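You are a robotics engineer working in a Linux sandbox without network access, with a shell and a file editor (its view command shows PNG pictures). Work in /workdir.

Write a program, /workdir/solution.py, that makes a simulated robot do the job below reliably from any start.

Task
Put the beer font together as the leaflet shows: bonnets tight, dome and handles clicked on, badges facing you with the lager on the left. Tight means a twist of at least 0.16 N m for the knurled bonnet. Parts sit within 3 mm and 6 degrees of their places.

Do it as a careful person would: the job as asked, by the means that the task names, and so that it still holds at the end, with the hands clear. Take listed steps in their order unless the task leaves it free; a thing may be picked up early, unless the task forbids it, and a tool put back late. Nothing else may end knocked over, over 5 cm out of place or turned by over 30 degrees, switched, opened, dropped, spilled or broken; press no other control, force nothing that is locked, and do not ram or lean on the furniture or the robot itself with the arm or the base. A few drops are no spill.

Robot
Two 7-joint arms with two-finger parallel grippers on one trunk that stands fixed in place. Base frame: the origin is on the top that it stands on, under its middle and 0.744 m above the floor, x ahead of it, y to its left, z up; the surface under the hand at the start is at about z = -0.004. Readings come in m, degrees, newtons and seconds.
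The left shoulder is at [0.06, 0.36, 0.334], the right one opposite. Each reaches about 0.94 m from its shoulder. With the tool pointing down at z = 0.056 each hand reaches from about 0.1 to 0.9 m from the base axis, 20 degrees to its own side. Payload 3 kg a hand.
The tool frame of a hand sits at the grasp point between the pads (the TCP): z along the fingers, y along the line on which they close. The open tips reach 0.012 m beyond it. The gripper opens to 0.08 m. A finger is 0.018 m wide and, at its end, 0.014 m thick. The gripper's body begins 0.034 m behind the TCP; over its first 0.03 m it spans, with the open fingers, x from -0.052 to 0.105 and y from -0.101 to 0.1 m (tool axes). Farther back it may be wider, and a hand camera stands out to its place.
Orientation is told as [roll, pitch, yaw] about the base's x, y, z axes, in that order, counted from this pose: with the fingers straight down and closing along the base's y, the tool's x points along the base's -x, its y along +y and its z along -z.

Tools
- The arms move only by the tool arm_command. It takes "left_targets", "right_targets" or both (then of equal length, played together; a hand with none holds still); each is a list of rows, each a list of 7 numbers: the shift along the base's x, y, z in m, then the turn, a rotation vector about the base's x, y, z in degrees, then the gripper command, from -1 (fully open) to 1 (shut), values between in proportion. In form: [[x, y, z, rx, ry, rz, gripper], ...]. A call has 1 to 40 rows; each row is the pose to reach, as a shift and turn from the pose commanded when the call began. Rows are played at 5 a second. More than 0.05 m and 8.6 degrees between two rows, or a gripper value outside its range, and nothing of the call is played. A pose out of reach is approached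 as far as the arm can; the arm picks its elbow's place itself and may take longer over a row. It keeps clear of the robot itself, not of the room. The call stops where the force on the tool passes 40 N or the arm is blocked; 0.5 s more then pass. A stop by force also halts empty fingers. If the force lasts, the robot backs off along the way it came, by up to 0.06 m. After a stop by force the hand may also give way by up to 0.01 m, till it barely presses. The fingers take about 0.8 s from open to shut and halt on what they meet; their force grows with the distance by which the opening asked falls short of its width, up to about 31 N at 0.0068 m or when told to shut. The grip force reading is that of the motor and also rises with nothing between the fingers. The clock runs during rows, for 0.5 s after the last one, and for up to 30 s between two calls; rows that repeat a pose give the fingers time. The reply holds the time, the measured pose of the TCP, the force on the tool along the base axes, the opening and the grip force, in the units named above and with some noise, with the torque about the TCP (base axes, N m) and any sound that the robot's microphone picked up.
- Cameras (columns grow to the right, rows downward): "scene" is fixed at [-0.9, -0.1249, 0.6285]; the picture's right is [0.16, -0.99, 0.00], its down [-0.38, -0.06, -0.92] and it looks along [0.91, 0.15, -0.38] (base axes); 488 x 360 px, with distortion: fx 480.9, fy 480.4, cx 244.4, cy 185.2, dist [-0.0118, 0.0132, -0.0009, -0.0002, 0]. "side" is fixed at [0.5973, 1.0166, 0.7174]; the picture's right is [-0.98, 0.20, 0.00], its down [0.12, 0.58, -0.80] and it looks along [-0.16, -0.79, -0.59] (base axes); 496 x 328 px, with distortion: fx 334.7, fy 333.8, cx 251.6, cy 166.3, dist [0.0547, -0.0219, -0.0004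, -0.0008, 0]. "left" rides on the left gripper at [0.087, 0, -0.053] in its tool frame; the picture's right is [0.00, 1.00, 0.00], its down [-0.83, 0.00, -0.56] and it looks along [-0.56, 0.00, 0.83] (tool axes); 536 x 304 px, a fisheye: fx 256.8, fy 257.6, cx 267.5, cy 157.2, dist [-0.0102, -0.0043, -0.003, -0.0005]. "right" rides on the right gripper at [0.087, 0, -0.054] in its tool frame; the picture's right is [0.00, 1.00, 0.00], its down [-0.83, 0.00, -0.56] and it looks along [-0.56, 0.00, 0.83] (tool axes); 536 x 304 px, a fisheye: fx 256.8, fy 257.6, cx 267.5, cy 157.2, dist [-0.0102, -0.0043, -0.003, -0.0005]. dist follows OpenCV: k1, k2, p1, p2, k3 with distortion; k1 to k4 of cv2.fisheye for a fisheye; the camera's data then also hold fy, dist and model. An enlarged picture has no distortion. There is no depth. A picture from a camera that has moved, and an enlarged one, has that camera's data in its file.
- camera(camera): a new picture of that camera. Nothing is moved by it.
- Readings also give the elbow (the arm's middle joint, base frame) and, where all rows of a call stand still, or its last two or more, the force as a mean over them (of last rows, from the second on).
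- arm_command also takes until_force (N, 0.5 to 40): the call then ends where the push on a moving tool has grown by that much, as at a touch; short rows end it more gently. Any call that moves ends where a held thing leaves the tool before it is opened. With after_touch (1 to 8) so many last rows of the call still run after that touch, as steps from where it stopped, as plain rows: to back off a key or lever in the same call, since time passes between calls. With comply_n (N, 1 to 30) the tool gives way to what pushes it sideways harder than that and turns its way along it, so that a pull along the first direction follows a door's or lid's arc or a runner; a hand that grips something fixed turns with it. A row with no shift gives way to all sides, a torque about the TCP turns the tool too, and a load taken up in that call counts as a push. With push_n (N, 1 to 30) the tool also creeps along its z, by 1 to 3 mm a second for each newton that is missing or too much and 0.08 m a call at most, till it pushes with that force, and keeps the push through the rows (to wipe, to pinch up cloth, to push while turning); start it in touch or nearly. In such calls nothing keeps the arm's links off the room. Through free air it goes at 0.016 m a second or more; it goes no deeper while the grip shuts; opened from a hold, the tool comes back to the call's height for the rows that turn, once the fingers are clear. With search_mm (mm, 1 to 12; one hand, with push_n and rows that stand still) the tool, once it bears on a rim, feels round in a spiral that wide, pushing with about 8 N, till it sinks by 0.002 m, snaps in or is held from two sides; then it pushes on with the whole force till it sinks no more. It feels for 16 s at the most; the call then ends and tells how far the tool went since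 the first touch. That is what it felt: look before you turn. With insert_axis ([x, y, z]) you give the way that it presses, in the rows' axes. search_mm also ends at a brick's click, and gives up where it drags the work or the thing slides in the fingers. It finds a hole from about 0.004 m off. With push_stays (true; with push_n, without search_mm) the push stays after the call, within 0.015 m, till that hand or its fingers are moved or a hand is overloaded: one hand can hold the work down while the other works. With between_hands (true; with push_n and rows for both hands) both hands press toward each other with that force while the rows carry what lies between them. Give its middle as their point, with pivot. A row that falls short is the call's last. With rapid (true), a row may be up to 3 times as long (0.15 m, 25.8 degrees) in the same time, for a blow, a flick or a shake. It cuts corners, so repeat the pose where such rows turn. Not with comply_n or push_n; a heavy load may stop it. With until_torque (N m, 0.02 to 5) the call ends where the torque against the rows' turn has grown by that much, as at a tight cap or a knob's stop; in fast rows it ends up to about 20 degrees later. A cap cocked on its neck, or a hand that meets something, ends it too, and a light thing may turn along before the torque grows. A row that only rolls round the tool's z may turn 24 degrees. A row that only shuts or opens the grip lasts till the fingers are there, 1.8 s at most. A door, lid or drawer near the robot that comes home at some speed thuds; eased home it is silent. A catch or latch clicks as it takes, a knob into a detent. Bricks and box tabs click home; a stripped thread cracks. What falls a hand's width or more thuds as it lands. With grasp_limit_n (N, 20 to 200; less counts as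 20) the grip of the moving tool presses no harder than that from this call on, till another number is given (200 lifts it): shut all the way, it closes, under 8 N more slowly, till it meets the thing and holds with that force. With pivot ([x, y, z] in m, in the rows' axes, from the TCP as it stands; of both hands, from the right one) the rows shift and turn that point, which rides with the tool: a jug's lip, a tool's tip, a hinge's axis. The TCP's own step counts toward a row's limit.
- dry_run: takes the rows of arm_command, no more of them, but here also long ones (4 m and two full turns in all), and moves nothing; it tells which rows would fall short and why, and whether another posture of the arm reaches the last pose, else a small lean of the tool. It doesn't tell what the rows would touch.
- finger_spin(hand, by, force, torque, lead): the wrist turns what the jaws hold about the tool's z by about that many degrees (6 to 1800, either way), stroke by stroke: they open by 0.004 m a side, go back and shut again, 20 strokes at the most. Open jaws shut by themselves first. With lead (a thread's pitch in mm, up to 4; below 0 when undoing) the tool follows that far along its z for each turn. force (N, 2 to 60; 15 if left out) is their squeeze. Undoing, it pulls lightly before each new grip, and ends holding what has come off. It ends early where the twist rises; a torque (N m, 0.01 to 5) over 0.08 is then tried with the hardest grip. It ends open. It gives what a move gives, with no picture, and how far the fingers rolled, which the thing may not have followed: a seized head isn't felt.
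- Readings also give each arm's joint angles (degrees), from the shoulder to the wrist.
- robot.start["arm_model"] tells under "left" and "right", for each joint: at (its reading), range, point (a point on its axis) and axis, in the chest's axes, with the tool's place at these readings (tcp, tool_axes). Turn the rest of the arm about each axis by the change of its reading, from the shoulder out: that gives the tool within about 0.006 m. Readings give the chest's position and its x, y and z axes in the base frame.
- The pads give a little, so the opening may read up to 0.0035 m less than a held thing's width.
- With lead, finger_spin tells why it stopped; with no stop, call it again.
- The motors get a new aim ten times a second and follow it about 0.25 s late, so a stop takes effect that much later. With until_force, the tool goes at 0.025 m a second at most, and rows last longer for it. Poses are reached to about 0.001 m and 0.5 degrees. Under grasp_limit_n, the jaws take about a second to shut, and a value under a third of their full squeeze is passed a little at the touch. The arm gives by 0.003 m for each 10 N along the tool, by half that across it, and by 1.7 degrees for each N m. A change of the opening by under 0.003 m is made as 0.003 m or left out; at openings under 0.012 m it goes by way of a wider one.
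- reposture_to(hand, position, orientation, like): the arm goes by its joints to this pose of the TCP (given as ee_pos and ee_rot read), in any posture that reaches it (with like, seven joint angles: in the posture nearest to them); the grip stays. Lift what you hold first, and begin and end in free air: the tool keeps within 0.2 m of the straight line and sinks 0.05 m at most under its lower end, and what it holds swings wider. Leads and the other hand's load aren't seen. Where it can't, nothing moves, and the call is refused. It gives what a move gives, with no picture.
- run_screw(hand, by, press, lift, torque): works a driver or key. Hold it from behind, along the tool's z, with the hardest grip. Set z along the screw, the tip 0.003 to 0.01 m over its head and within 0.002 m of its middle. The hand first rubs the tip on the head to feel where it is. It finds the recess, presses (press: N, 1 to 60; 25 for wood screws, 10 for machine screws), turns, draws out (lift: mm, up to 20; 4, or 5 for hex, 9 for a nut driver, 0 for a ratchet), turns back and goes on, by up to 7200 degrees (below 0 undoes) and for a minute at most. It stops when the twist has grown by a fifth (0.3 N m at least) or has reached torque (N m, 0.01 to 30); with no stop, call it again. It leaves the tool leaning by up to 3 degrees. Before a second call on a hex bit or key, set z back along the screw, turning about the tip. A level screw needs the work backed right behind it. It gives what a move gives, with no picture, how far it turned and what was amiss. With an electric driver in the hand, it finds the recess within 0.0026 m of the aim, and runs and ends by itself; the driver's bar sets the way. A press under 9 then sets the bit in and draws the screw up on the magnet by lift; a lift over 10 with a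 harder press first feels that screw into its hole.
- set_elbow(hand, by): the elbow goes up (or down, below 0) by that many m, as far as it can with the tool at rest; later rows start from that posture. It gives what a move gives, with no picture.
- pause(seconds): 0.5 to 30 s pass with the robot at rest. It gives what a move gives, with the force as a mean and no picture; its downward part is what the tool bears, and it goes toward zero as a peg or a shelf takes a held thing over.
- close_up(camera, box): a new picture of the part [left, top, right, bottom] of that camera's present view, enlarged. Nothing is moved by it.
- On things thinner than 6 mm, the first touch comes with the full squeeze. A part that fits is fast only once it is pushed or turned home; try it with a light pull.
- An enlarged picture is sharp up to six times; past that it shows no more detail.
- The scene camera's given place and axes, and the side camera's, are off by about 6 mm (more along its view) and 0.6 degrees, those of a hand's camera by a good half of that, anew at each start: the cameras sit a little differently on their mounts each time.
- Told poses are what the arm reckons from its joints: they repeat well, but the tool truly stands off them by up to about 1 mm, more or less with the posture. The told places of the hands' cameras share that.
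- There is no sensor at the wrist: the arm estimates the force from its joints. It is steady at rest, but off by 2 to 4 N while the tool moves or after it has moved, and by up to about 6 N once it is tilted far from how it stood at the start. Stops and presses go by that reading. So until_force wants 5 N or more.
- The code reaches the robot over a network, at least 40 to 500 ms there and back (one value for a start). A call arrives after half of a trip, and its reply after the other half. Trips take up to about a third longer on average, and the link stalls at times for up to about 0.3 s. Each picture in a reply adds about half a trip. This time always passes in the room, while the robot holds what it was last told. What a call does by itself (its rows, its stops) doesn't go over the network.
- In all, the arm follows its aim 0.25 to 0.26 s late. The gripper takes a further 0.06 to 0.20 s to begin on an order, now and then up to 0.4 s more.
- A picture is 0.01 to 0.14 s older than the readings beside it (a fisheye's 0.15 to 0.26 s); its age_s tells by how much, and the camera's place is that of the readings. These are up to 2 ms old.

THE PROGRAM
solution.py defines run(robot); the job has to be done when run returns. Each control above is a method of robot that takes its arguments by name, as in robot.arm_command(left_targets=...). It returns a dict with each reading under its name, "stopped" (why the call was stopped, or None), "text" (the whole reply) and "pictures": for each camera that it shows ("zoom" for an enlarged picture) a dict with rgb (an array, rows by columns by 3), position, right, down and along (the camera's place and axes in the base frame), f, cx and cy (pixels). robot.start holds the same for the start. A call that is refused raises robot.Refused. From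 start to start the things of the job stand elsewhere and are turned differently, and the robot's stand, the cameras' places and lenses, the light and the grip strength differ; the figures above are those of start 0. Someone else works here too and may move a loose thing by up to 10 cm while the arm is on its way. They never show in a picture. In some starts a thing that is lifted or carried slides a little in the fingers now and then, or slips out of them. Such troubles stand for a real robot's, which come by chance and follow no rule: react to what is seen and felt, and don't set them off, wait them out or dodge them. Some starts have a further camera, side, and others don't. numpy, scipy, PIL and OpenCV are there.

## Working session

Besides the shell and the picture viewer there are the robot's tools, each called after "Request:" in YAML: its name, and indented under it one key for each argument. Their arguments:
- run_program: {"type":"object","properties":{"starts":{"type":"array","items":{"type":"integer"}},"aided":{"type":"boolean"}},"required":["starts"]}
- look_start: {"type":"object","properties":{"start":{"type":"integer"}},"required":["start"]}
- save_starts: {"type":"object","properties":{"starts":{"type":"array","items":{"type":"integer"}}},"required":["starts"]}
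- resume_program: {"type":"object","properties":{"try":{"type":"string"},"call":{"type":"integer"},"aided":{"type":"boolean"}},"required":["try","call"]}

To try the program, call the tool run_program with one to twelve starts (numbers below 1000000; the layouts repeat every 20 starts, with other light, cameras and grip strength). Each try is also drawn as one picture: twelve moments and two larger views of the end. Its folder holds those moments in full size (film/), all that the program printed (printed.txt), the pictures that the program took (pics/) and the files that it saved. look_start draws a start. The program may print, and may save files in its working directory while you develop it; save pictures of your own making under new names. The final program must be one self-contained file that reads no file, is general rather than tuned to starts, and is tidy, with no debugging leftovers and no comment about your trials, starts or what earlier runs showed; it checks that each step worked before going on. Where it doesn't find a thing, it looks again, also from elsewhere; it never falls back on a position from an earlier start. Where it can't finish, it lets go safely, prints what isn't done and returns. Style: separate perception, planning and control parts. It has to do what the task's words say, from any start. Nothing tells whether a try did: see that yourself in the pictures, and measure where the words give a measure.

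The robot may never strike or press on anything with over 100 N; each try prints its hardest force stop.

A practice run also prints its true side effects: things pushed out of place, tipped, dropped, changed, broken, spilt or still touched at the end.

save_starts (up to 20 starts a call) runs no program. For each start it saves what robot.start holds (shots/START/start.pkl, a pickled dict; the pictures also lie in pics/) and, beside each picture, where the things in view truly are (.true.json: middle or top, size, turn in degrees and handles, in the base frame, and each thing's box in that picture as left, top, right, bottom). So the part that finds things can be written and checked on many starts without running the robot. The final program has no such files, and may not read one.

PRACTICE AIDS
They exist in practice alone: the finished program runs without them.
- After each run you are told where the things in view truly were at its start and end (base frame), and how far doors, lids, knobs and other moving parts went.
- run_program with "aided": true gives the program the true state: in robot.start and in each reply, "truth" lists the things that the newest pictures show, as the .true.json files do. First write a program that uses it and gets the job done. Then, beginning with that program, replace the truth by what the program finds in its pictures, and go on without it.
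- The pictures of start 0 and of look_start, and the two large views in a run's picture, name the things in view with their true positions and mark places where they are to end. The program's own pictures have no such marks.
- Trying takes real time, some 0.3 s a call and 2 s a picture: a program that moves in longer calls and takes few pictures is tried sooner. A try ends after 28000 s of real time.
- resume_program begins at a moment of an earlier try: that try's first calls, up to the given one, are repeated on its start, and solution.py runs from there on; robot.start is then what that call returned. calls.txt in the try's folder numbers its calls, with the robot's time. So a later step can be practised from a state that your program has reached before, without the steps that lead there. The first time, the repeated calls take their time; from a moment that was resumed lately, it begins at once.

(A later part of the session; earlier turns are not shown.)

```bash
cd /workdir && cat src/i_plan.py src/m_control.py
```

```text
class Step(NamedTuple):
    """One step of the leaflet: a part, its seat on the font, and the height where it enters."""
    title: str
    kind: str
    seat: tuple
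    mouth: float


class Hold(NamedTuple):
    """The tool's pose on a part, the part's width there, and how much this is to be avoided."""
    grip: np.ndarray
    width: float
    cost: float


class Approach(NamedTuple):
    """Tool poses that lead to a grasp or a seat, the posture for the first, and the opening."""
    poses: np.ndarray
    posture: np.ndarray
    opening: float
    cost: float


NO_APPROACH = Approach(None, None, 0.0, math.inf)
FINGER_TIP = 12.0


def from_above(floor, tilt, yaw=0, x=0.0, y=0.0):
    """A grip on an upright part, with the finger tips reaching down to floor (mm)."""
    depth, angle = 7.0, math.radians(tilt)
    height = floor + (FINGER_TIP - depth) * math.cos(angle) + PAD_HALF * abs(math.sin(angle))
    return (shift(x * MM, y * MM, height * MM) @ turn("z", yaw) @ turn("y", tilt) @ DOWNWARD
            @ shift(0, 0, -depth * MM))


def from_aside(height, bite, tilt):
    """A grip on a lying part, with the finger tips reaching bite (mm) past its axis."""
    angle = math.radians(tilt)
    back = max(PAD_HALF * (abs(math.sin(angle)) + abs(math.cos(angle))) - bite, 0)
    return (shift(math.copysign(back, tilt) * MM, 0, height * MM) @ turn("y", tilt) @ DOWNWARD
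            @ shift(0, 0, -PAD_MIDDLE * MM))


def holds(part):
    """The ways to hold a part, but for those that its symmetry adds. The best come first."""
    size, found = part.scale, []

    def add(grip, width, cost):
        found.append(Hold(grip, width * size * MM, cost))

    if part.kind == "tray":
        for tilt, way, along in lattice((0, 15, -15, 30, 45), (90, -90), (0, 20, -20)):
            add(from_above(9.5 * size, tilt, way, 43.7 * size, along), 2.7,
                abs(tilt) / 30 + abs(along) / 20)
    elif part.kind == "grid":
        for tilt, yaw in lattice((0, 10, -10, 18, -18, 28, 40, 50), range(0, 180, 15)):
            add(from_above(5.5, tilt, yaw), 16, abs(tilt) / 25)
    elif part.kind.endswith("badge"):
        for tilt, yaw, along in lattice((0, 15, -15, 30, -30, 45, 60), (90, -90), (0, 13, -13)):
            add(from_above(58 * size - 20, tilt, yaw, 0, along), 8, abs(tilt) / 50 + abs(along) / 20)
        for tilt, yaw in lattice((0, 15, -15, 30, -30, 45, 60), (0, 180)):
            add(from_above(58 * size - 20, tilt, yaw), 52, 1 + abs(tilt) / 50)
    elif part.kind in ("piston", "handle"):
        top, reach, middle, bite, width = {"piston": (50, 15, 38, 4.8, 12),
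                                           "handle": (72, 24, 44, 8, 24)}[part.kind]
        for tilt in (0, 15, -15, 30, -30, 45):
            add(from_above(top * size - reach, tilt), width, abs(tilt) / 25)
        for tilt, along in lattice((45, 60, 75, 90, 105, -45, -60, -75, -90, -105), (0, -0.15, 0.15)):
            add(from_aside((middle + along * top) * size, bite * size, tilt), width,
                2 + abs(abs(tilt) - 75) / 100 + 4 * abs(along))
    else:
        floor, width = {"seal": (3.5, 15.4), "bonnet": (3, 34), "dome": (9.5, 52)}[part.kind]
        for tilt in (0, 10, -10, 20, -20, 30):
            add(from_above(floor * size, tilt), width, abs(tilt) / 8)
    return sorted(found, key=lambda hold: hold.cost)


def symmetries(part):
    """The turns about its own axis that leave a part as it is."""
    step = 10 if is_round(part) else 360 if part.kind.endswith("badge") else 180
    return np.array([turn("z", yaw) for yaw in range(0, 360, step)])


def way_to_grasp(grasp):
    """Two places to look from, the grasp, and the way out."""
    lift = shift(0, 0, 0.035)
    return np.array([grasp @ shift(0, 0, -0.085), grasp @ shift(0, 0, -0.036), grasp, lift @ grasp,
                     lift @ grasp @ shift(0, 0, -0.04)])


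def way_to_seat(seated, step, font):
    """Two places to look from, the seat, and the way out."""
    depth = (step.mouth - step.seat[2]) * font.scale * MM
    under_taps = step.seat[2] < 100
    away = font.pose[:3, :3] @ ((-0.04, 0, 0.03) if under_taps else (0, 0, 0.04))
    above = shift(0, 0, depth + (0.02 if under_taps else 0.03)) @ seated
    clear = seated @ shift(0, 0, -0.035)
    return np.array([shift(away) @ above, above, seated, clear, shift(away) @ clear])


class Planner:
    """Chooses arms, holds and ways that keep clear of the scene."""

    def __init__(self, scene, arms):
        self.scene, self.arms = scene, arms

    def space(self, arm, opening=None, load=None, without=None):
        others = [other.obstacle() for other in self.arms if other is not arm]
        return Space(arm.kinematics, self.scene.things(without) + others, self.scene.table,
                     opening or arm.width, load)

    def approaches(self, arm, part, grips, way, without=None):
        """For each hold on a part, the easiest approach that follows the way."""
        tools = np.array([part.pose @ symmetries(part) @ hold.grip for hold in grips])
        widths = np.array([hold.width for hold in grips])
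        best = [NO_APPROACH] * len(grips)
        for width, (spare, dislike) in itertools.product(set(widths), ((0.014, 0), (0.007, 0.6))):
            wanted = (widths == width) & [approach.cost > dislike + 0.4 for approach in best]
            owners, turns = np.nonzero(wanted[:, None] & (tools[..., 2, 2] < 0.3))
            if not len(owners):
                continue
            space = self.space(arm, width + spare, without=without)
            free = space.tool_gap(tools[owners, turns], fine=False) > 0
            owners, turns = owners[free], turns[free]
            ways = np.reshape([way(tool) for tool in tools[owners, turns]], (-1, 5, 4, 4))
            gaps = np.min([space.tool_gap(poses) for poses in ways.swapaxes(0, 1)], 0)
            owners, ways, gaps = (values[gaps > 0.0008] for values in (owners, ways, gaps))
            postures, costs = space.reach(ways)
            for owner, poses, posture, cost in zip(owners, ways, postures[:, 0],
                                                   costs + dislike + 0.002 / gaps):
                if cost < best[owner].cost:
                    best[owner] = Approach(poses, posture, width + spare, cost)
        return best

    def to_grasp(self, arm, part, grips):
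        return self.approaches(arm, part, grips, way_to_grasp, part)

    def to_seat(self, arm, part, grips, step):
        font = self.scene.font
        return self.approaches(arm, part.at(font.frame(*step.seat)), grips,
                               lambda seated: way_to_seat(seated, step, font))

    def choose(self, parts, step):
        """The part, arm, hold and approach with which a step is easiest; None if there is none."""
        lowest, choice, every = math.inf, None, holds(parts[0])
        for first, last in ((0, 1), (1, 6), (6, 36), (36, None)):
            for arm, part in itertools.product(self.arms, parts):
                grips = [hold for hold in every[first:last] if hold.cost + 0.4 < lowest]
                pairs = [(hold, grasp) for hold, grasp in zip(grips, self.to_grasp(arm, part, grips))
                         if hold.cost + grasp.cost < lowest]
                seats = self.to_seat(arm, part, [hold for hold, _ in pairs], step)
                for (hold, grasp), seat in zip(pairs, seats):
                    cost = hold.cost + grasp.cost + seat.cost + 0.25 * arm.parked
                    if cost < lowest:
                        lowest, choice = cost, (part, arm, hold, grasp)
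        return choice

    def to_view(self, arm, target, distance, direction=UP):
        """A posture from which the arm's camera sees a point from about that direction."""
        slants = [(slant, yaw) for slant in (0, 15, 30, 45) for yaw in range(0, 360, 45 if slant else 360)]
        poses, dislikes = [], []
        for (slant, bearing), yaw, pitch in itertools.product(slants, range(0, 360, 30), (0, 25)):
            outward = (turn("z", bearing) @ turn("y", slant))[:3, 2]
            pose = turn("z", yaw) @ turn("y", pitch) @ DOWNWARD
            camera = pose @ arm.camera.mount
            off_axis = angle_between(-outward, camera[:3, :3] @ (0, -0.15, 1))
            if off_axis < 14:
                poses.append(shift(target + distance * outward - camera[:3, 3]) @ pose)
                dislikes.append(angle_between(outward, direction) / 20 + off_axis / 40)
        space, poses = self.space(arm), np.array(poses)
        free = space.tool_gap(poses, fine=False) > 0.02
        postures, costs = space.reach(poses[free, None])
        costs += np.array(dislikes)[free]
        return postures[costs.argmin(), 0] if np.isfinite(costs).any() else None

    def to_survey(self, arm):
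        """Postures from which the arm's camera overlooks its half of the table."""
        sign, poses = SIDES[arm.side], []
        for x, y, yaw in ((0.38, 0.48, 10), (0.5, 0.22, -15), (0.36, 0.04, -50), (0.17, 0.12, -65)):
            pose = turn("z", yaw * sign) @ turn("y", 25) @ DOWNWARD
            poses.append(shift((x, y * sign, 0.53) - (pose @ arm.camera.mount)[:3, 3]) @ pose)
        postures, costs = self.space(arm).reach(np.array(poses)[:, None])
        return postures[np.isfinite(costs), 0]


class UnknownScene:
    """Stands in for the scene until it has been seen: nothing on the table is this tall."""

    table = 0.29

    @staticmethod
    def things(without=None):
        return [Thing("stand", stand_shape(), np.eye(4))]


# ======================================================================================
# Control
# ======================================================================================

class Setback(Exception):
    """A step did not work; it may be tried again."""


class Arm:
    """Moves one arm and its fingers. Both arms share the newest readings."""

    WIDEST = 0.08

    def __init__(self, robot, side, readings):
        self.robot, self.side, self.readings = robot, side, readings
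        self.kinematics = Kinematics(side, robot.start)
        self.opening = self.WIDEST
        self.load = None
        self.resting, self.parked = True, False
        self.camera = Camera(self, robot.start["pictures"][side])

    def reading(self, name):
        return np.array(self.readings[f"{self.side}_{name}"], float)

    @property
    def pose(self):
        pose = shift(self.reading("ee_pos"))
        pose[:3, :3] = Rotation.from_euler("xyz", self.reading("ee_rot"), degrees=True).as_matrix()
        return pose @ DOWNWARD

    @property
    def posture(self):
        return self.reading("joint angles")

    @property
    def width(self):
        return float(self.reading("width"))

    def obstacle(self, posture=PARKED):
        """This arm, in a posture, as the other one has to see it."""
        kinematics = self.kinematics
        frames = kinematics.frames(posture)
        hand = apply(frames[0, -1],
                     np.array([(0, 0, -20), (0, 65, -75), (0, -65, -75), (70, 0, -75)]) * MM)
        return Balls(np.vstack([kinematics.balls(frames)[0], hand]),
                     np.concatenate([kinematics.radii, [0.06] * len(hand)]) + Space.FROM_ITSELF)

    def call(self, name, **arguments):
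        reply = getattr(self.robot, name)(**arguments)
        self.readings.update(reply)
        self.resting = name == "pause"
        return reply

    def rest(self, seconds=0.5):
        return self.call("pause", seconds=seconds)

    def row(self, step):
        grip = np.clip(1 - 2 * self.opening / self.WIDEST, -1, 1)
        return [*map(float, step[:3]), *map(float, np.degrees(step[3:6])), float(grip)]

    def play(self, steps, **options):
        return self.call("arm_command", **{f"{self.side}_targets": [self.row(s) for s in steps]},
                         **options)

    def move(self, goal, speed=0.1, **options):
        """Moves the tool straight to a pose."""
        step = difference(self.pose, goal)
        count = math.ceil(max(length(step[:3]) / (speed * 0.2), length(step[3:]) / 0.1, 1))
        count = min(count, 40)
        return self.play([step * (k + 1) / count for k in range(count)], **options)

    def set_opening(self, opening, **options):
        self.opening = opening
        return self.play([np.zeros(6)] * 3, **options)

    def travel(self, space, goal):
        """Goes round the obstacles to a posture."""
        refused = []
        while len(refused) < 6:
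            route = space.route(self.posture, goal, refused)
            if route is None:
                break
            for posture in route:
                start = self.posture
                if not self.reposture(posture):
                    refused.append(np.concatenate([start, posture]))
                    break
                if posture is not route[-1] and np.abs(self.posture - posture).max() > 8:
                    refused.append(np.concatenate([self.posture, posture]))
                    break
            else:
                return
        raise Setback(f"the {self.side} arm finds no way")

    def reposture(self, posture):
        pose = self.kinematics.tool(posture)[0] @ DOWNWARD
        angles = Rotation.from_matrix(pose[:3, :3]).as_euler("xyz", degrees=True)
        try:
            reply = self.call("reposture_to", hand=self.side, position=pose[:3, 3].tolist(),
                              orientation=angles.tolist(), like=posture.tolist())
        except self.robot.Refused:
            return False
        if reply["stopped"]:
            raise Setback(reply["stopped"])
        return True


class Camera:
    """The camera on a hand. Its correction says how it truly sits on its mount."""

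    def __init__(self, arm, picture):
        self.arm = arm
        self.correction = np.eye(4)
        self.focal = np.array([picture["f"], picture["fy"]])
        self.centre = np.array([picture["cx"], picture["cy"]])
        self.size = np.array(picture["rgb"].shape[1::-1])
        self.mount = inverse(arm.pose) @ View(picture, self, arm.pose, arm.width).told

    def enlarge(self, box):
        arm = self.arm
        if not arm.resting:
            arm.rest()
        reply = arm.robot.close_up(camera=arm.side, box=[float(value) for value in box])
        return View(reply["pictures"]["zoom"], self, arm.pose, arm.width)

    def view_of(self, middle, radius):
        """An enlarged picture of a ball in the room."""
        local = apply(inverse(self.arm.pose @ self.mount @ self.correction), middle)
        aside = math.atan2(length(local[:2]), local[2])
        pixel = np.clip(self.centre + self.focal * aside * unit(local[:2]), 0, self.size)
        half = np.clip(self.focal[0] * math.atan(radius / length(local)), 25, 150)
        return self.enlarge([*np.maximum(pixel - half, 0), *np.minimum(pixel + half, self.size)])

    def overview(self):
        """Most of what the camera sees, in three enlarged pictures."""
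        return [self.enlarge(np.reshape(box * self.size, -1)) for box in
                np.array([[(0.3, 0), (0.7, 0.74)], [(0.11, 0.07), (0.37, 0.74)],
                          [(0.63, 0.07), (0.89, 0.74)]])]

    def views_of_pads(self):
        arm = self.arm
        views = [self.view_of(apply(arm.pose, (0.006, side * (arm.width / 2 + 0.006), 0.003)), 0.02)
                 for side in (1, -1)]
        for view in views:
            view.hand = []
        return views
```

```bash
cd /workdir && cat src/p_job.py dev/dbg.py dev/build.sh dev/res.sh dev/lg.sh dev/xb.py dev/x2.py
```

```text
# ======================================================================================
# The job
# ======================================================================================

def leaflet_steps():
    steps = [Step("drip tray", "tray", (TRAY_X, 0, 7), 11),
             Step("drip grid", "grid", (TRAY_X, 0, 23), 31)]
    for side, sign in SIDES.items():
        steps += [Step(f"{side} {kind}", kind, (TAP_X, sign * TAP_Y, height), mouth)
                  for kind, height, mouth in (("seal", TAP_TOP - 2, TAP_TOP), ("piston", 194.5, TAP_TOP),
                                              ("bonnet", 203, 245))]
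    steps.append(Step("dome", "dome", (0, 0, 225.7), COLUMN_TOP))
    steps += [Step(kind, kind, (0, SIDES[side] * TAP_Y, 208), SLOT_TOP)
              for kind, side in (("lager badge", "left"), ("cider badge", "right"))]
    steps += [Step(f"{side} handle", "handle", (TAP_X, sign * TAP_Y, 229), 245)
              for side, sign in SIDES.items()]
    return steps


class Job:
    def __init__(self, robot):
        readings = dict(robot.start)
        self.arms = [Arm(robot, side, readings) for side in SIDES]
        self.scene = UnknownScene()
        self.planner = Planner(self.scene, self.arms)
        self.steps = leaflet_steps()

    def go(self, arm, posture):
        """Takes an arm to a posture, once the other one is out of the way."""
        for other in self.arms:
            if other is not arm:
                self.park(other)
        arm.parked = False
        arm.travel(self.planner.space(arm, load=arm.load), posture)

    def park(self, arm):
        if not arm.parked:
            others = [other.obstacle(other.posture) for other in self.arms if other is not arm]
            arm.travel(Space(arm.kinematics, self.scene.things() + others, self.scene.table,
                             arm.width, arm.load), PARKED)
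            arm.parked = True

    def survey(self):
        views = []
        for arm in sorted(self.arms, key=lambda arm: arm.parked):
            for posture in self.planner.to_survey(arm):
                self.go(arm, posture)
                views += arm.camera.overview()
        return views

    def get_bearings(self):
        """Finds the font and what stands around it, and calibrates the cameras on the way."""
        pad_views = []
        for arm in sorted(self.arms, key=lambda arm: -arm.pose[1, 3] * SIDES[arm.side]):
            self.park(arm)
            views = arm.camera.views_of_pads()
            centre_camera(arm.camera, views)
            pad_views += views
        views = self.survey()
        for view in views:
            view.cover(self.scene.things())
        font = find_font(views)
        font = calibrate(font, [view for view in views if view.shows(*font.ball())], pad_views,
                         (10, 8, 6, 4, 2.5, 1.5, 1.5))
        self.scene = self.planner.scene = Scene(font, views)
        for arm in sorted(self.arms, key=lambda arm: arm.parked):
            direction = font.pose[:3, :3] @ (-0.35, 0.6 * SIDES[arm.side], 1)
            posture = self.planner.to_view(arm, font.point(-70, 0, 0), 0.34, direction)
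            if posture is not None:
                self.go(arm, posture)
                views += [arm.camera.view_of(font.point(x, y, 0), 0.085)
                          for x, y in lattice((-115, -5), (-55, 55))]
        self.scene.mask(views)
        return views

    def find_parts(self, views):
        wanted = [step.kind for step in self.steps]
        for name in ("grid", "tray", "dome", "lager badge", "cider badge", "seal", "bonnet", "piston", "handle"):
            spots = self.scene.spots(1.25 * KINDS[name].grain)
            found = self.scene.seek(name, views, wanted.count(name), spots)
            self.scene.loose += [thing for score, thing in found if score > 0.2]

    def look_around(self, arm, name, place, radius=0.14):
        """Seeks a thing of a kind anew around a place. Says whether there is one."""
        scene, views = self.scene, []
        for lean in (-0.3, 0.3):
            direction = UP + lean * np.cross(UP, unit(place - arm.kinematics.shoulder))
            posture = self.planner.to_view(arm, place, 0.33, direction)
            if posture is not None:
                self.go(arm, posture)
                views += [arm.camera.view_of(place + offset * radius / 2, 0.7 * radius)
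                          for offset in lattice((-1, 1), (-1, 1), [0]) @ arm.pose[:3, :3].T * [1, 1, 0]]
        scene.mask(views)
        spots = scene.spots(1.1 * KINDS[name].grain, place, radius)
        found = [thing for score, thing in scene.seek(name, views, 1, spots, True) if score > 0.25]
        scene.loose += found
        return bool(found)

    def inspect(self, arm, part, poses):
        """Looks at a part from two poses on the way to it and returns it as it is seen."""
        views = []
        for pose in poses:
            arm.move(pose)
            middle, radius = part.ball()
            views.append(arm.camera.view_of(middle, radius + 0.01))
        others = self.scene.near(part, views)
        score, seen = settle(part, views, 4 * KINDS[part.kind].grain, 0.4, others)
        if score < 0.25:
            arm.move(poses[0])
            self.scene.loose.remove(part)
            self.look_around(arm, part.kind, part.origin)
            raise Setback(f"the {part.kind} is not where it was")
        return seen

    def take(self, step):
        choice = self.planner.choose([t for t in self.scene.loose if t.kind == step.kind], step)
        if choice is None:
            raise Setback(f"no way to take the {step.title}")
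        part, arm, hold, approach = choice
        arm.set_opening(approach.opening)
        self.go(arm, approach.posture)
        seen = self.inspect(arm, part, approach.poses[:2])
        poses = way_to_grasp(min(seen.pose @ symmetries(seen) @ hold.grip,
                                 key=lambda grasp: length(difference(grasp, approach.poses[2]))))
        arm.move(poses[1])
        arm.move(poses[2], 0.04)
        arm.rest()
        arm.load = seen.at(inverse(arm.pose) @ seen.pose)
        arm.set_opening(hold.width - 0.0025 if part.kind == "seal" else 0.0)
        self.scene.loose.remove(part)
        arm.move(poses[3], 0.05)
        arm.move(poses[4])
        self.check_load(arm)
        return arm

    def check_load(self, arm):
        held = arm.load.at(arm.pose @ arm.load.pose)
        middle, radius = held.ball()
        view = arm.camera.view_of(middle, radius + 0.006)
        held = arm.load.at(view.tool @ arm.load.pose)
        seen = fit(held, [view], freedom((0.6, 1, 0.6), 3, 0.4, view.tool), (2, 1.2, 0.7, 0.4))
        arm.load = arm.load.at(inverse(view.tool) @ seen.pose)

    def put(self, arm, step):
        scene = self.scene
        hold = Hold(inverse(arm.load.pose), arm.width + 0.002, 0)
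        approach = self.planner.to_seat(arm, arm.load, [hold], step)[0]
        self.go(arm, approach.posture)
        target = scene.font.point(*step.seat[:2], step.mouth if step.kind != "bonnet" else 228)
        views = []
        for pose in approach.poses[:2]:
            arm.move(pose)
            views.append(arm.camera.view_of(target, min(arm.load.ball()[1], 0.1) + 0.015))
            views[-1].hand.append(arm.load.at(arm.pose @ arm.load.pose))
        seat = approach.poses[2] @ arm.load.pose
        self.check_load(arm)
        font = fit(scene.font, views, freedom(1.5, 0.05), (2.5, 1.5, 0.8, 0.5), scene.fitted)
        seat = shift(font.point(step.seat) - scene.font.point(step.seat)) @ seat
        seated = seat @ inverse(arm.load.pose)
        depth = (step.mouth - step.seat[2]) * font.scale * MM
        arm.move(shift(0, 0, depth + 0.004) @ seated, 0.05)
        arm.rest()
        if step.kind == "seal":
            arm.move(shift(0, 0, depth - 0.003) @ seated, 0.01, until_force=6)
        else:
            arm.move(shift(0, 0, -0.012) @ seated, 0.012, until_force=7)
        arm.camera.view_of(target, min(arm.load.ball()[1], 0.1) + 0.015)
        self.note(arm, step, font)
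        if step.kind in ("piston", "dome", "handle"):
            arm.move(shift(0, 0, -0.016) @ arm.pose, 0.006, until_force=24)
            self.note(arm, step, font)
            arm.rest()
            self.note(arm, step, font)
        if step.kind == "bonnet":
            arm.call("finger_spin", hand=arm.side, by=1800, force=15, torque=0.25, lead=2)
            arm.set_opening(0.0)
            arm.rest(1)
            arm.play([np.array([0,0,0,0,0,-0.02*k]) for k in range(1,21)], until_torque=0.22)
            arm.rest(1)
            arm.set_opening(approach.opening)
            arm.rest(1)
        scene.fitted.append(arm.load.at(scene.font.frame(*step.seat)))
        arm.set_opening(approach.opening)
        arm.load = None
        poses = way_to_seat(arm.pose, step, font)
        arm.move(poses[3], 0.05)
        views = [arm.camera.view_of(*scene.fitted[-1].ball())]
        arm.move(poses[4])
        views.append(arm.camera.view_of(*scene.fitted[-1].ball()))

    def note(self, arm, step, font):
        pass

    def do(self, step):
        for _ in range(3):
            try:
                arm = self.take(step)
                break
            except Setback:
                pass
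        self.put(arm, step)

    def prepare(self):
        self.find_parts(self.get_bearings())


def run(robot):
    job = Job(robot)
    job.prepare()
    for step in job.steps:
        job.do(step)
    for arm in job.arms:
        job.park(arm)

import pickle, time, os
np.set_printoptions(suppress=True,linewidth=200,precision=2)
class Spy:
    "logs every call; keeps the pictures' data"
    def __init__(s,robot):
        s.r=robot;s.start=robot.start;s.Refused=robot.Refused;s.n=0;s.f=open('log.txt','w');s.t0=time.time();s.truth=[];s.k=0;s.dump=open('fits.pkl','wb');s.views=open('views.pkl','wb')
    def log(s,*a):
        print(*a,file=s.f,flush=True)
    def __getattr__(s,name):
        def call(**kw):
            side=kw.get('hand') or kw.get('camera') or ('left' if 'left_targets' in kw else 'right' if 'right_targets' in kw else s.__dict__.get('side','left'))
            s.side=side
            brief=' '.join(f'{k}={v}' if not k.endswith('targets') else f'{len(v)}x{np.round(np.array(v[-1][:3])*1e3,1).tolist()}' for k,v in kw.items() if k not in('hand','camera','position','orientation','like','box','seconds'))
            try: o=getattr(s.r,name)(**kw)
            except s.Refused as e:
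                s.log('REFUSED',name,side,np.round(kw.get('like',[])),np.round(kw.get('position',[]),3),e);raise
            s.n+=1
            if 'time' in o:
                std=('stopped','text','time','pictures','truth','chest position','chest axes')
                extra={k:v for k,v in o.items() if k not in std and not k.startswith(('left_','right_')) and 'joints allow' not in k and not k.startswith('stopped in')}
                s.log(f"  #{s.n} t{o['time']:.0f}/{time.time()-s.t0:.0f}",name[:5],side[0],brief,np.round(np.array(o[side+'_ee_pos'])*1e3,1).tolist(),'F',o[side+'_force'],'w',round(o[side+'_width']*1e3,1),o[side+'_gripper_force'],np.round(o[side+'_joint angles']).astype(int).tolist() if name=='reposture_to' else '','LIKE '+str(np.round(kw['like'])) if 'like' in kw and np.abs(np.array(kw['like'])-o[side+'_joint angles']).max()>8 else '','M',o[side+'_moment'],'R',o[side+'_ee_rot'],'STOP '+o['stopped'][11:].replace(' hand): the force on the tool changed by as much as was asked',' uf)').replace('; the commanded pose now lies on the row\'s line, as far along as the tool got','') if o['stopped'] else '','EXTRA '+str(extra) if extra else '')
                if name=='finger_spin' or o['stopped'] or 'search_mm' in kw: print(s.n,o['text'],file=open('texts.txt','a'))
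            if o.get('truth'): s.truth=o['truth'];print(s.n,o['truth'],file=open('truth.txt','a'))
            return o
        return call
def pack(v):
    return dict(n=v.n,f=v.focal,cx=v.centre[0],cy=v.centre[1],told=v.told,side=v.camera.arm.side,corr=v.camera.correction.copy(),cast=getattr(v.camera,'cast',None),hand=(v.tool,v.opening),more=v.hand)
def _tile(v,th,others,size=300):
    k=size/max(v.rgb.shape[:2]);im=cv2.resize((255*(v.rgb[...,::-1]/255.)**0.75).astype(np.uint8),None,fx=k,fy=k,interpolation=cv2.INTER_AREA)
    P,_=v.outline(th,v.pixel_size(th.ball()[0])*9,others)
    for u,w in (v.project(P)+.5)*k-.5: cv2.circle(im,(int(u*16),int(w*16)),8,(0,255,0),-1,cv2.LINE_AA,4)
    return im[::-1,::-1]
def _install(S):
    import sys
    G=globals();depth=[0]
    e0=Camera.enlarge
    def enlarge(self,box):
        v=e0(self,box);v.n=S.n;pickle.dump((S.n,cv2.imencode('.jpg',v.rgb,[cv2.IMWRITE_JPEG_QUALITY,95])[1],pack(v)),S.views);S.views.flush();return v
    Camera.enlarge=enlarge
    def wrapfit(name,oi):
        f0=G[name]
        def f(*a,**k):
            depth[0]+=1
            try: r=f0(*a,**k)
            finally: depth[0]-=1
            g,V=a[:2]
            if depth[0]==0 and len(V)<=3 and g.kind!='pads':
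                th=r[1] if isinstance(r,tuple) else r;oth=a[oi] if len(a)>oi else k.get('others',());S.k+=1
                R=V[-1].tool[:3,:3];who=sys._getframe(1).f_code.co_name
                c=g.drawn(g.ball()[0]) if g.kind!='font' else g.drawn(V[-1].tool[:3,3])
                S.log(f'FIT{S.k} {who} {g.kind} tool-d',(th.point(c)-g.point(c))@R*1e3,np.degrees(difference(g.pose,th.pose)[3:]@R),f's{th.scale/g.scale:.3f} g{grade(g,V,.0004,oth):.2f}>{grade(th,V,.0004,oth):.2f}',f'm{r[0]:.2f}' if isinstance(r,tuple) else '')
                cv2.imwrite(f'f{S.k}.jpg',np.hstack([_tile(v,th,oth) for v in V]))
                pickle.dump((S.k,who,g,th,[pack(v) for v in V],list(oth)),S.dump);S.dump.flush()
            return r
        G[name]=f
    wrapfit('fit',4);wrapfit('settle',4)
    for n,i in (('find_in_hand',9),('find_seated',2)):
        if n in G: wrapfit(n,i)
    s0=Scene.seek
    def seek(self,name,views,*a,**k):
        t=time.time();depth[0]+=1
        try: r=s0(self,name,views,*a,**k)
        finally: depth[0]-=1
        S.log('SEEK',name,len(views),[(round(float(m),2),(th.ball()[0]*1e3).round().tolist(),round(float(th.axis[2]),2)) for m,th in r],f'{time.time()-t:.0f}s')
        pickle.dump(([pack(v) for v in views],self),open(f'seek{views[0].n}_{name[:4]}.pkl','wb'));return r
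    Scene.seek=seek
    c0=Planner.choose
    def choose(self,parts,step,*a,**k):
        t=time.time();pickle.dump((self.scene,step),open(f'scene{S.n}.pkl','wb'));r=c0(self,parts,step,*a,**k)
        S.log(f'CHOOSE @{S.n}',step.title,r and (r[1].side,'tilt',round(angle_between(r[2].grip[:3,2],-UP)*np.sign(r[2].grip[2,0]+1e-9)),round(float(r[2].cost),2),round(float(r[3].cost),2),round(float(r[3].opening),3)),f'{time.time()-t:.0f}s');return r
    Planner.choose=choose
    def note(self,arm,step,font):
        p=arm.pose@arm.load.pose;S.log('NOTE',step.title,'origin-seat',font.drawn(p[:3,3])-step.seat,'tilt',round(angle_between(p[:3,2],UP),1),'F',arm.reading('force'))
    Job.note=note
    i0=Setback.__init__
    def init(self,*a): S.log('SETBACK',*a);i0(self,*a)
    Setback.__init__=init
    for c in list(G.values()):
        if isinstance(c,type) and c.__module__==Job.__module__ and c.__name__!='Job':
            c.__module__='__main__';setattr(sys.modules['__main__'],c.__name__,c)
    d0=Job.do
    def do(self,step):
        pickle.dump((self.scene,[(a.camera.correction,a.camera.cast,a.parked,a.opening,a.load) for a in self.arms],step.title,S.start0),open(f'state{S.n}.pkl','wb'))
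        S.log(f'STEP @{S.n}',step.title)
        if step.title==G.get('STOP_AT'): raise SystemExit
        return d0(self,step)
    Job.do=do
    if 'RESUME' in G:
        scene,arms,title,S.start=pickle.loads(G['RESUME'])
        def prepare(self):
            self.scene=self.planner.scene=scene
            scene.font.solids=font_shape();scene.stand.solids=stand_shape()
            for t in scene.loose+scene.fitted: t.solids=KINDS[t.kind].solids
            for a,x in zip(self.arms,arms): a.camera.correction,a.camera.cast,a.parked,a.opening,a.load=x
            self.steps[:]=self.steps[[s.title for s in self.steps].index(title):];self.arms[0].rest()
        Job.prepare=prepare
    S.start0={k:v for k,v in S.start.items() if k!='truth'}
    S.start0['pictures']={k:dict(p,rgb=np.zeros((*p['rgb'].shape[:2],0),np.uint8)) for k,p in S.start['pictures'].items()}
_run=run
def run(robot):
    S=Spy(robot);_install(S)
    try: _run(S)
    except SystemExit: pass
#!/bin/bash
cd /workdir; cat src/*.py "$@" > solution.py; python3 -m py_compile solution.py; rm -rf __pycache__
#!/bin/bash
# usage: res.sh RUNPREFIX CALL [stop title] : dev build that resumes from that state
cd /workdir; python3 -c "
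import glob,sys
b=open(glob.glob('runs/$1*/state$2.pkl')[0],'rb').read()
print('RESUME=bytes.fromhex(%r)'%b.hex());print('STOP_AT=%r'%'$3')" > /tmp/res.py; dev/build.sh /tmp/res.py dev/dbg.py $4
#!/bin/bash
# usage: lg.sh [rundir-pattern] ; prints the log without pauses
d=$(ls -d /workdir/runs/*$1* | tail -1); grep -v " pause " $d/log.txt | sed -E 's/^ +//; s/ +/ /g; s/, /,/g; s/\[ /[/g; s/ \]/]/g; s/t[0-9]+\/[0-9]+ //; s/arm_c //; s/until_force/uf/' | cut -c1-${2:-190}
def setup(robot):
    global job,steps,S,scene
    job=Job(robot);steps=list(job.steps);job.prepare();S=robot;scene=job.scene
def tr(*ks): S.log('TRUE',[(x['centre'],x.get('tilt')) for k in ks for x in S.truth if k in x['name'] and x['centre'][2]>.1])
def over(arm,step):
        hold = Hold(inverse(arm.load.pose), arm.width + 0.002, 0)
        approach = job.planner.to_seat(arm, arm.load, [hold], step)[0]
        job.go(arm, approach.posture)
        target = scene.font.point(*step.seat[:2], step.mouth);views=[]
        for pose in approach.poses[:2]:
            arm.move(pose);views.append(arm.camera.view_of(target,.025));views[-1].hand.append(arm.load.at(arm.pose @ arm.load.pose))
        seat = approach.poses[2] @ arm.load.pose
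        job.check_load(arm)
        font = fit(scene.font, views, freedom(1.5, 0.05), (2.5, 1.5, 0.8, 0.5), scene.fitted)
        seat[:3,3]=font.point(*step.seat[:2],step.mouth)
        return seat@inverse(arm.load.pose),font
def setup(robot):
    global job,steps,S,scene
    job=Job(robot);steps=list(job.steps);job.prepare();S=robot;scene=job.scene
def tr(*ks): S.log('TRUE',[(x['centre'],x.get('tilt')) for k in ks for x in S.truth if k in x['name'] and x['centre'][2]>.1])
def over(arm,step):
        hold = Hold(inverse(arm.load.pose), arm.width + 0.002, 0)
        approach = job.planner.to_seat(arm, arm.load, [hold], step)[0]
        job.go(arm, approach.posture)
        target = scene.font.point(*step.seat[:2], step.mouth);views=[]
        for pose in approach.poses[:2]:
            arm.move(pose);views.append(arm.camera.view_of(target,.025));views[-1].hand.append(arm.load.at(arm.pose @ arm.load.pose))
        seat = approach.poses[2] @ arm.load.pose
        job.check_load(arm)
        font = fit(scene.font, views, freedom(1.5, 0.05), (2.5, 1.5, 0.8, 0.5), scene.fitted)
        seat[:3,3]=font.point(*step.seat[:2],step.mouth)
        return seat@inverse(arm.load.pose),font
def _run(robot):
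    setup(robot)
    step=steps[2];arm=job.take(step);m,font=over(arm,step);S.log('MOUTH',m[:3,3]*1e3)
    arm.move(shift(0,0,3*MM)@m,.03);tr('seal');arm.set_opening(.024);tr('seal');arm.move(shift(0,0,.04)@m);tr('seal');arm.load=None;arm.camera.view_of(font.point(step.seat),.02);tr('seal')
    step=steps[5];arm=job.take(step);m,font=over(arm,step);S.log('MOUTH',m[:3,3]*1e3);arm.set_opening(0)
    for z in (4,0,-1,-2,-3): arm.move(shift(0,0,z*MM)@m,.02);arm.rest();S.log('F',z,arm.reading('force'));tr('seal')
    for w in (.010,.013,.016,.024): arm.set_opening(w);S.log('F',arm.width,arm.reading('force'));tr('seal')
    arm.move(shift(0,0,.04)@m);arm.camera.view_of(font.point(step.seat),.02);tr('seal')
```

```bash
cd /workdir && cat dev/lib.py dev/t11.py dev/why.py dev/map.py dev/tab.py dev/t10.py dev/t7.py dev/vw.py dev/tr.py; ls dev dev/v | head -120; ls runs
```

```text
import os
os.environ["OMP_NUM_THREADS"]=os.environ["OPENBLAS_NUM_THREADS"]="1"
import glob,os
for _f in sorted(glob.glob('/workdir/src/*.py')):
    exec(compile(open(_f).read(),_f,'exec'),globals())
import pickle
from mont import mont
class Cam:
    def __init__(s): s.correction=np.eye(4)
def draw(view,things,spacing=1.5e-3,scale=1,flip=True,color=(0,255,0)):
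    im=cv2.resize(view.rgb[...,::-1],None,fx=scale,fy=scale,interpolation=cv2.INTER_CUBIC)
    for t in things:
        P,_=view.outline(t,spacing)
        for u,v in (view.project(P)+0.5)*scale-0.5:
            cv2.circle(im,(int(u*16),int(v*16)),8,color,-1,cv2.LINE_AA,4)
    return im[::-1,::-1].copy() if flip else im
def unpack(p,cam):
    rgb=cv2.imdecode(p['jpg'],1);T=p['told']
    pic=dict(rgb=rgb,f=p['f'],cx=p['cx'],cy=p['cy'],position=T[:3,3],right=T[:3,0],down=T[:3,1],along=T[:3,2])
    v=View(pic,cam,*p['hand']);v.side=p['side']
    return v
np.set_printoptions(suppress=True,linewidth=170,precision=3)
def crops(V,th,n=3,size=260,others=(),dots=True,grow=1.5):
    m,r=th.ball();out=[]
    V=sorted([v for v in V if v.seen(v.project(m)[None])[0]>0],key=lambda v:v.pixel_size(m)-v.contains(v.project(m),r/v.pixel_size(m)))
    for v in V[:n]:
        c=v.project(m);k=size/(2*grow*r/v.pixel_size(m));M=np.array([[k,0,size/2-k*c[0]],[0,k,size/2-k*c[1]]])
        im=cv2.warpAffine((255*(v.rgb[...,::-1]/255.)**0.7).astype(np.uint8),M,(size,size),flags=cv2.INTER_CUBIC)
        P,_=v.outline(th,r/12,others)
        if dots:
          for u,w in (v.project(P)-c)*k+size/2: cv2.circle(im,(int(u*16),int(w*16)),10,(0,255,0),-1,cv2.LINE_AA,4)
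        out.append(im[::-1,::-1])
    return out+[np.zeros((size,size,3),np.uint8)]*(n-len(out))
from t7 import *
import time,sys
class Rb:
    def __init__(s,n): s.start=pickle.load(open(f'../shots/{n}/start.pkl','rb'))
def scene(s):
    pose,sc,_=pickle.load(open(f'cal{s}.pkl','rb'));L=pickle.load(open(f'sc{s}.pkl','rb'))
    S=Scene.__new__(Scene);S.font=Thing('font',font_shape(),pose,sc);S.stand=Thing("stand", stand_shape(), np.eye(4))
    S.beyond=Thing("beyond", [Block((330, 900), (-900, 900), (0, 270))], pose)
    S.rack=Thing('rack',rack_shape(),*L[0][1:]);S.leaflets=[Thing('leaflet',leaflet_shape(),*L[1][1:])]
    S.loose=[Thing(k,KINDS[k].solids,p,c) for k,p,c in L[2:]];S.fitted=[];return S
if __name__=='__main__':
  for s in map(int,sys.argv[1:]):
    J=Job(Rb(s));S=J.scene=J.planner.scene=scene(s);print(s,end=': ')
    for a in J.arms: a.parked=True
    for st in J.steps:
        t=time.time();ps=[p for p in S.loose if p.kind==st.kind]
        if not ps: continue
        c=J.planner.choose(ps,st)
        if c:
            p,a,h,g=c;pl=J.planner.to_seat(a,p,[h],st)[0]
            print(f'{st.kind[:4]} {a.side[0]} t{angle_between(h.grip[:3,2],-UP)*np.sign(h.grip[2,0]+1e-9):.0f} {g.cost:.1f}+{pl.cost:.1f} {time.time()-t:.0f}s',end='; ')
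        else: p=ps[0];print(st.kind,'NONE',[(sum(np.isfinite(x.cost) for x in J.planner.to_grasp(a,p,holds(p))).item(),sum(np.isfinite(x.cost) for x in J.planner.to_seat(a,p,holds(p),st)).item()) for a in J.arms],f'{time.time()-t:.0f}s',end='; ')
        S.loose.remove(p);S.fitted.append(p.at(S.font.frame(*st.seat)))
    print()
from t11 import *
def why(J,arm,ways,width,without=None,load=None):
    P=J.planner;out={}
    for spare in (0.007,):
        sp=P.space(arm,width+spare,without=without);ld=load is not None and P.space(arm,width,load,without)
        for w in ways:
            r=None
            for S_,i in [(sp,2),(sp,0),(sp,1),(sp,3),(sp,4)]+([(ld,0),(ld,1)] if ld else []):
                if S_.tool_gap(w[i][None])[0]<=0.0008:
                    pts=apply(w[i],S_.fine[0]);d=[((o.distance(pts)-S_.fine[1]).min(),getattr(o,'kind','arm')) for o,_,_ in S_.obstacles]+[((pts[:,2]-S_.fine[1]).min()-S_.table,'table')]
                    r=f'{"L" if S_ is ld else ""}{i}:{min(d)[1]}';break
            if r is None:
                c=sp.reach(w[None])[1][0];r='ok' if np.isfinite(c) else 'arm'
            out[r]=out.get(r,0)+1
    return out
if __name__=='__main__':
  for a in sys.argv[1:]:
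    s,title=a.split(':');s=int(s)
    J=Job(Rb(s));S=J.scene=J.planner.scene=scene(s)
    for st in J.steps:
        ps=[p for p in S.loose if p.kind==st.kind]
        if title in st.title: break
        if ps: S.loose.remove(ps[0]);S.fitted.append(ps[0].at(S.font.frame(*st.seat)))
    print(s,st.title,'font',S.font.origin,round(heading(S.font.pose[:3,0])),[(p.ball()[0],p.axis.round(2)) for p in ps])
    H=holds(ps[0])
    def agg(rs):
        o={}
        for r in rs:
            for k,v in r.items(): o[k]=o.get(k,0)+v
        o.pop('2:table',0);return dict(sorted(o.items(),key=lambda kv:-kv[1]))
    for arm in J.arms:
        for p in ps: print('  ',arm.side[0],'grasp',agg(why(J,arm,np.array([way_to_grasp(g) for g in (p.pose@symmetries(p)@h.grip)[::2 if is_round(p) and not is_lying(p) else 1] if g[2,2]<0 and abs(g[2,1])<.4]),h.width,p) for h in H))
        if st.kind in('tray','grid'): print('  ',arm.side[0],'seat',agg(why(J,arm,np.array([way_to_seat(x,st,S.font) for x in S.font.frame(*st.seat)@symmetries(ps[0])@h.grip]),h.width) for h in H))
from t11 import *
ims=[]
for s in map(int,sys.argv[1:]):
    S=scene(s);k=420;im=np.full((400,500,3),255,np.uint8)
    px=lambda P:np.stack([250-P[:,1]*k,310-P[:,0]*k],1).astype(np.int32)
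    for t in S.things():
        if t.kind=='beyond':continue
        for so in t.solids:
            cv2.polylines(im,[cv2.convexHull(px(t.point(apply(so.pose,so.surface(8)))))],True,(0,0,200) if t in S.loose else (120,120,120),1)
        if t in S.loose: cv2.putText(im,t.kind[:2],tuple(px(t.ball()[0][None])[0]+5),0,.35,(200,0,0),1)
    cv2.putText(im,str(s),(5,15),0,.6,(0,0,0),1);ims.append(im)
mont(ims,'../v/a.png',3)
import json,glob,pickle,sys
def things(s):
    T={}
    for f in glob.glob(f'/workdir/shots/{s}/pics/*.true.json'):
        for t in json.load(open(f))['things']:
            T[(t['name'],tuple(t['centre']))]=t
    return sorted(T.values(),key=lambda t:t['name'])
if __name__=='__main__':
  import collections
  R=collections.defaultdict(list)
  for s in range(20):
    d=pickle.load(open(f'shots/{s}/start.pkl','rb'))
    print(s,d['left_ee_pos'],d['right_ee_pos'],d['left_ee_rot'],[(c,p['rgb'].shape[:2],p['f'],p.get('model')) for c,p in d['pictures'].items() if c in('left',)], [round(float(x),3) for x in d['pictures']['left']['position']-d['left_ee_pos']], d['pictures']['left']['along'],d['arm_model']['left']['point'][0])
    for t in things(s):
        R[t['name']].append((s,t))
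  for n,l in R.items():
    if 'candle' in n: continue
    print(n, sorted(set(tuple(t['size']) for s,t in l)), set(k for s,t in l for k in t))
    print('; '.join(f"{s}:{t['centre'][0]:.2f},{t['centre'][1]:.2f},{t['centre'][2]*1000:.0f} y{t['yaw']:.0f}"+(f" t{t['tilt']}" if t.get('tilt') else '') for s,t in l))
from t7 import *
import time,sys
from tab import things
NAMES={'grid':1,'tray':1,'dome':1,'lager badge':1,'cider badge':1,'seal':2,'bonnet':2,'piston':2,'handle':2}
stand=Thing('s',stand_shape(),np.eye(4));ims=[]
for s in sys.argv[1:]:
    s,*show=s.split(':');s=int(s)
    V,F,f=loadcal(s);T=things(s);t=time.time()
    S=Scene(f,V);S.mask(V);l=S.leaflets[0];L=[x for x in T if 'leaflet' in x['name']]
    print(s,'leaf',round(grade(l,loadcal(s)[0],.003),2),L and l.drawn(L[0]['centre']).round(),end='')
    for n,c in NAMES.items():
        R=S.seek(n,V,c+1,S.spots(1.25*KINDS[n].grain));out=[]
        for m,th in R:
            e=min([length(th.ball()[0]-x['centre']) for x in T if n in x['name']]+[9])
            out.append(f'{m*100:.0f}{"L" if is_lying(th) else ""}'+(f':{e*1e3:.0f}' if e<0.02 else 'x'))
            if n in show: ims+=crops(V,th,2,230)
        S.loose+=[th for m,th in R[:c]]
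        print(f' {n[:4]}',' '.join(out),end=';')
    print(f' {time.time()-t:.0f}s')
    pickle.dump([(x.kind,x.pose,x.scale) for x in [S.rack,l]+S.loose],open(f'sc{s}.pkl','wb'))
if ims: mont(ims,'../v/a.png',8)
from lib import *
def load(s):
    f=sorted(glob.glob(f'/workdir/runs/*_start{s}/survey.pkl'))[-1]
    D=pickle.load(open(f,'rb'));cams={'left':Cam(),'right':Cam()}
    V=[];F=[]
    for t,k,p in D:
        v=unpack(p,cams[p['side']]);v.k=k
        (V if t=='s' else F).append(v)
    return V,F,cams
if __name__=='__main__':
  ims=[]
  for s in range(1,11):
    V,F,c=load(s)
    xs=np.arange(0.72,-0.22,-0.0025);ys=np.arange(0.6,-0.6,-0.0025)
    P=lattice(xs,ys,[0.002]).reshape(len(xs),len(ys),3)
    L=[]
    for v in V:
        px=v.project(P);im=sample(v.rgb,px).astype(np.float32);im[~v.contains(px)]=np.nan;L.append(im)
    ims.append(np.nan_to_num(np.nanmedian(L,0)).astype(np.uint8)[...,::-1])
  mont(ims,'../v/a.png',4)
def loadcal(s):
    V,F,cams=load(s);pose,sc,cc=pickle.load(open(f'/workdir/dev/cal{s}.pkl','rb'))
    for k in cams: cams[k].correction=cc[k];cams[k].cast=colour_cast([f for f in F if f.side==k][:2])
    return V,F,Thing('font',font_shape(),pose,sc)
def ortho(V,th,xs,ys,z):
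    P=th.point(lattice(xs,ys,[z])).reshape(len(xs),len(ys),3);L=[]
    for v in V:
        px=v.project(P);ok=v.seen(px)>0.9
        if ok.any(): im=sample(v.rgb,px).astype(np.float32);im[~ok]=np.nan;L.append(im)
    return np.nan_to_num(np.nanmedian(L,0)).astype(np.uint8)[...,::-1].copy()
import sys,glob,pickle,cv2,numpy as np
from mont import mont
def views(run):
    import lib,__main__
    for k in dir(lib):
        if not hasattr(__main__,k): setattr(__main__,k,getattr(lib,k))
    D={};f=open(sorted(glob.glob(f'/workdir/runs/*{run}*/views.pkl'))[-1],'rb')
    while True:
        try: n,j,p=pickle.load(f)
        except EOFError: return D
        D[n]=dict(p,jpg=j)
if __name__=='__main__':
    run,cols,size,*ns=sys.argv[1:];D=views(run);size=int(size);ims=[];d=sorted(glob.glob(f'/workdir/runs/*{run}*'))[-1]
    for a in ns:
        if a[0]=='f': L=[(a,cv2.imread(f'{d}/{a}.jpg'))];L=[(a,x) for x in np.array_split(L[0][1],max(1,round(L[0][1].shape[1]/L[0][1].shape[0])),1)]
        else:
            lo,hi=(a.split('-')*2)[:2];L=[(n,cv2.imdecode(D[n]['jpg'],1)[::-1,::-1,::-1]) for n in D if int(lo)<=n<=int(hi)]
        for n,im in L:
            k=size/max(im.shape[:2]);im=cv2.resize(im,None,fx=k,fy=k,interpolation=cv2.INTER_AREA);cv2.putText(im,str(n),(3,14),0,.5,(255,0,255),1);ims.append(im)
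    mont(ims,'/workdir/v/a.png',int(cols))
import sys,glob
d=sorted(glob.glob(f'/workdir/runs/*{sys.argv[1]}*'))[-1];lo,hi=map(int,sys.argv[3].split('-'));last=None
for l in open(d+'/truth.txt'):
    n,t=l.split(' ',1)
    if lo<=int(n)<=hi:
        r=[(x['name'].split()[-1],x['centre'],x['yaw'],x.get('tilt')) for x in eval(t) if any(k in x['name'] for k in sys.argv[2].split(',')) and x['centre'][2]>float((sys.argv+[.1])[4])]
        if r!=last: print(n,*r)
        last=r
dev:
base.py
build.sh
cal0.pkl
cal1.pkl
cal10.pkl
cal2.pkl
cal3.pkl
cal4.pkl
cal5.pkl
cal6.pkl
cal7.pkl
cal8.pkl
cal9.pkl
cv.py
d1.pkl
d2.pkl
dbg.py
e1.py
e2.py
e3.py
e4.py
e5.py
env.sh
lg.sh
lib.py
m1.pkl
m1.py
m2.pkl
m2.py
m3.py
m4.py
m5.py
map.py
mont.py
res.sh
sc0.pkl
sc1.pkl
sc10.pkl
sc2.pkl
sc3.pkl
sc4.pkl
sc5.pkl
sc6.pkl
sc7.pkl
sc8.pkl
sc9.pkl
st.py
t10.py
t11.py
t2.py
t3.py
t4.py
t5.py
t6.py
t7.py
t8.py
t9.py
tab.py
tr.py
vw.py
why.py
x1.py
x2.py
xb.py
002_start8
004_start8
005_start8
006_start8
007_start0
008_start1
008_start10
008_start2
008_start3
008_start4
008_start5
008_start6
008_start7
008_start8
008_start9
009_start8
010_start8
011_start9
012_start9
013_start9
014_start9
015_start9
016_start9ls: cannot access 'dev/v': No such file or directory
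```

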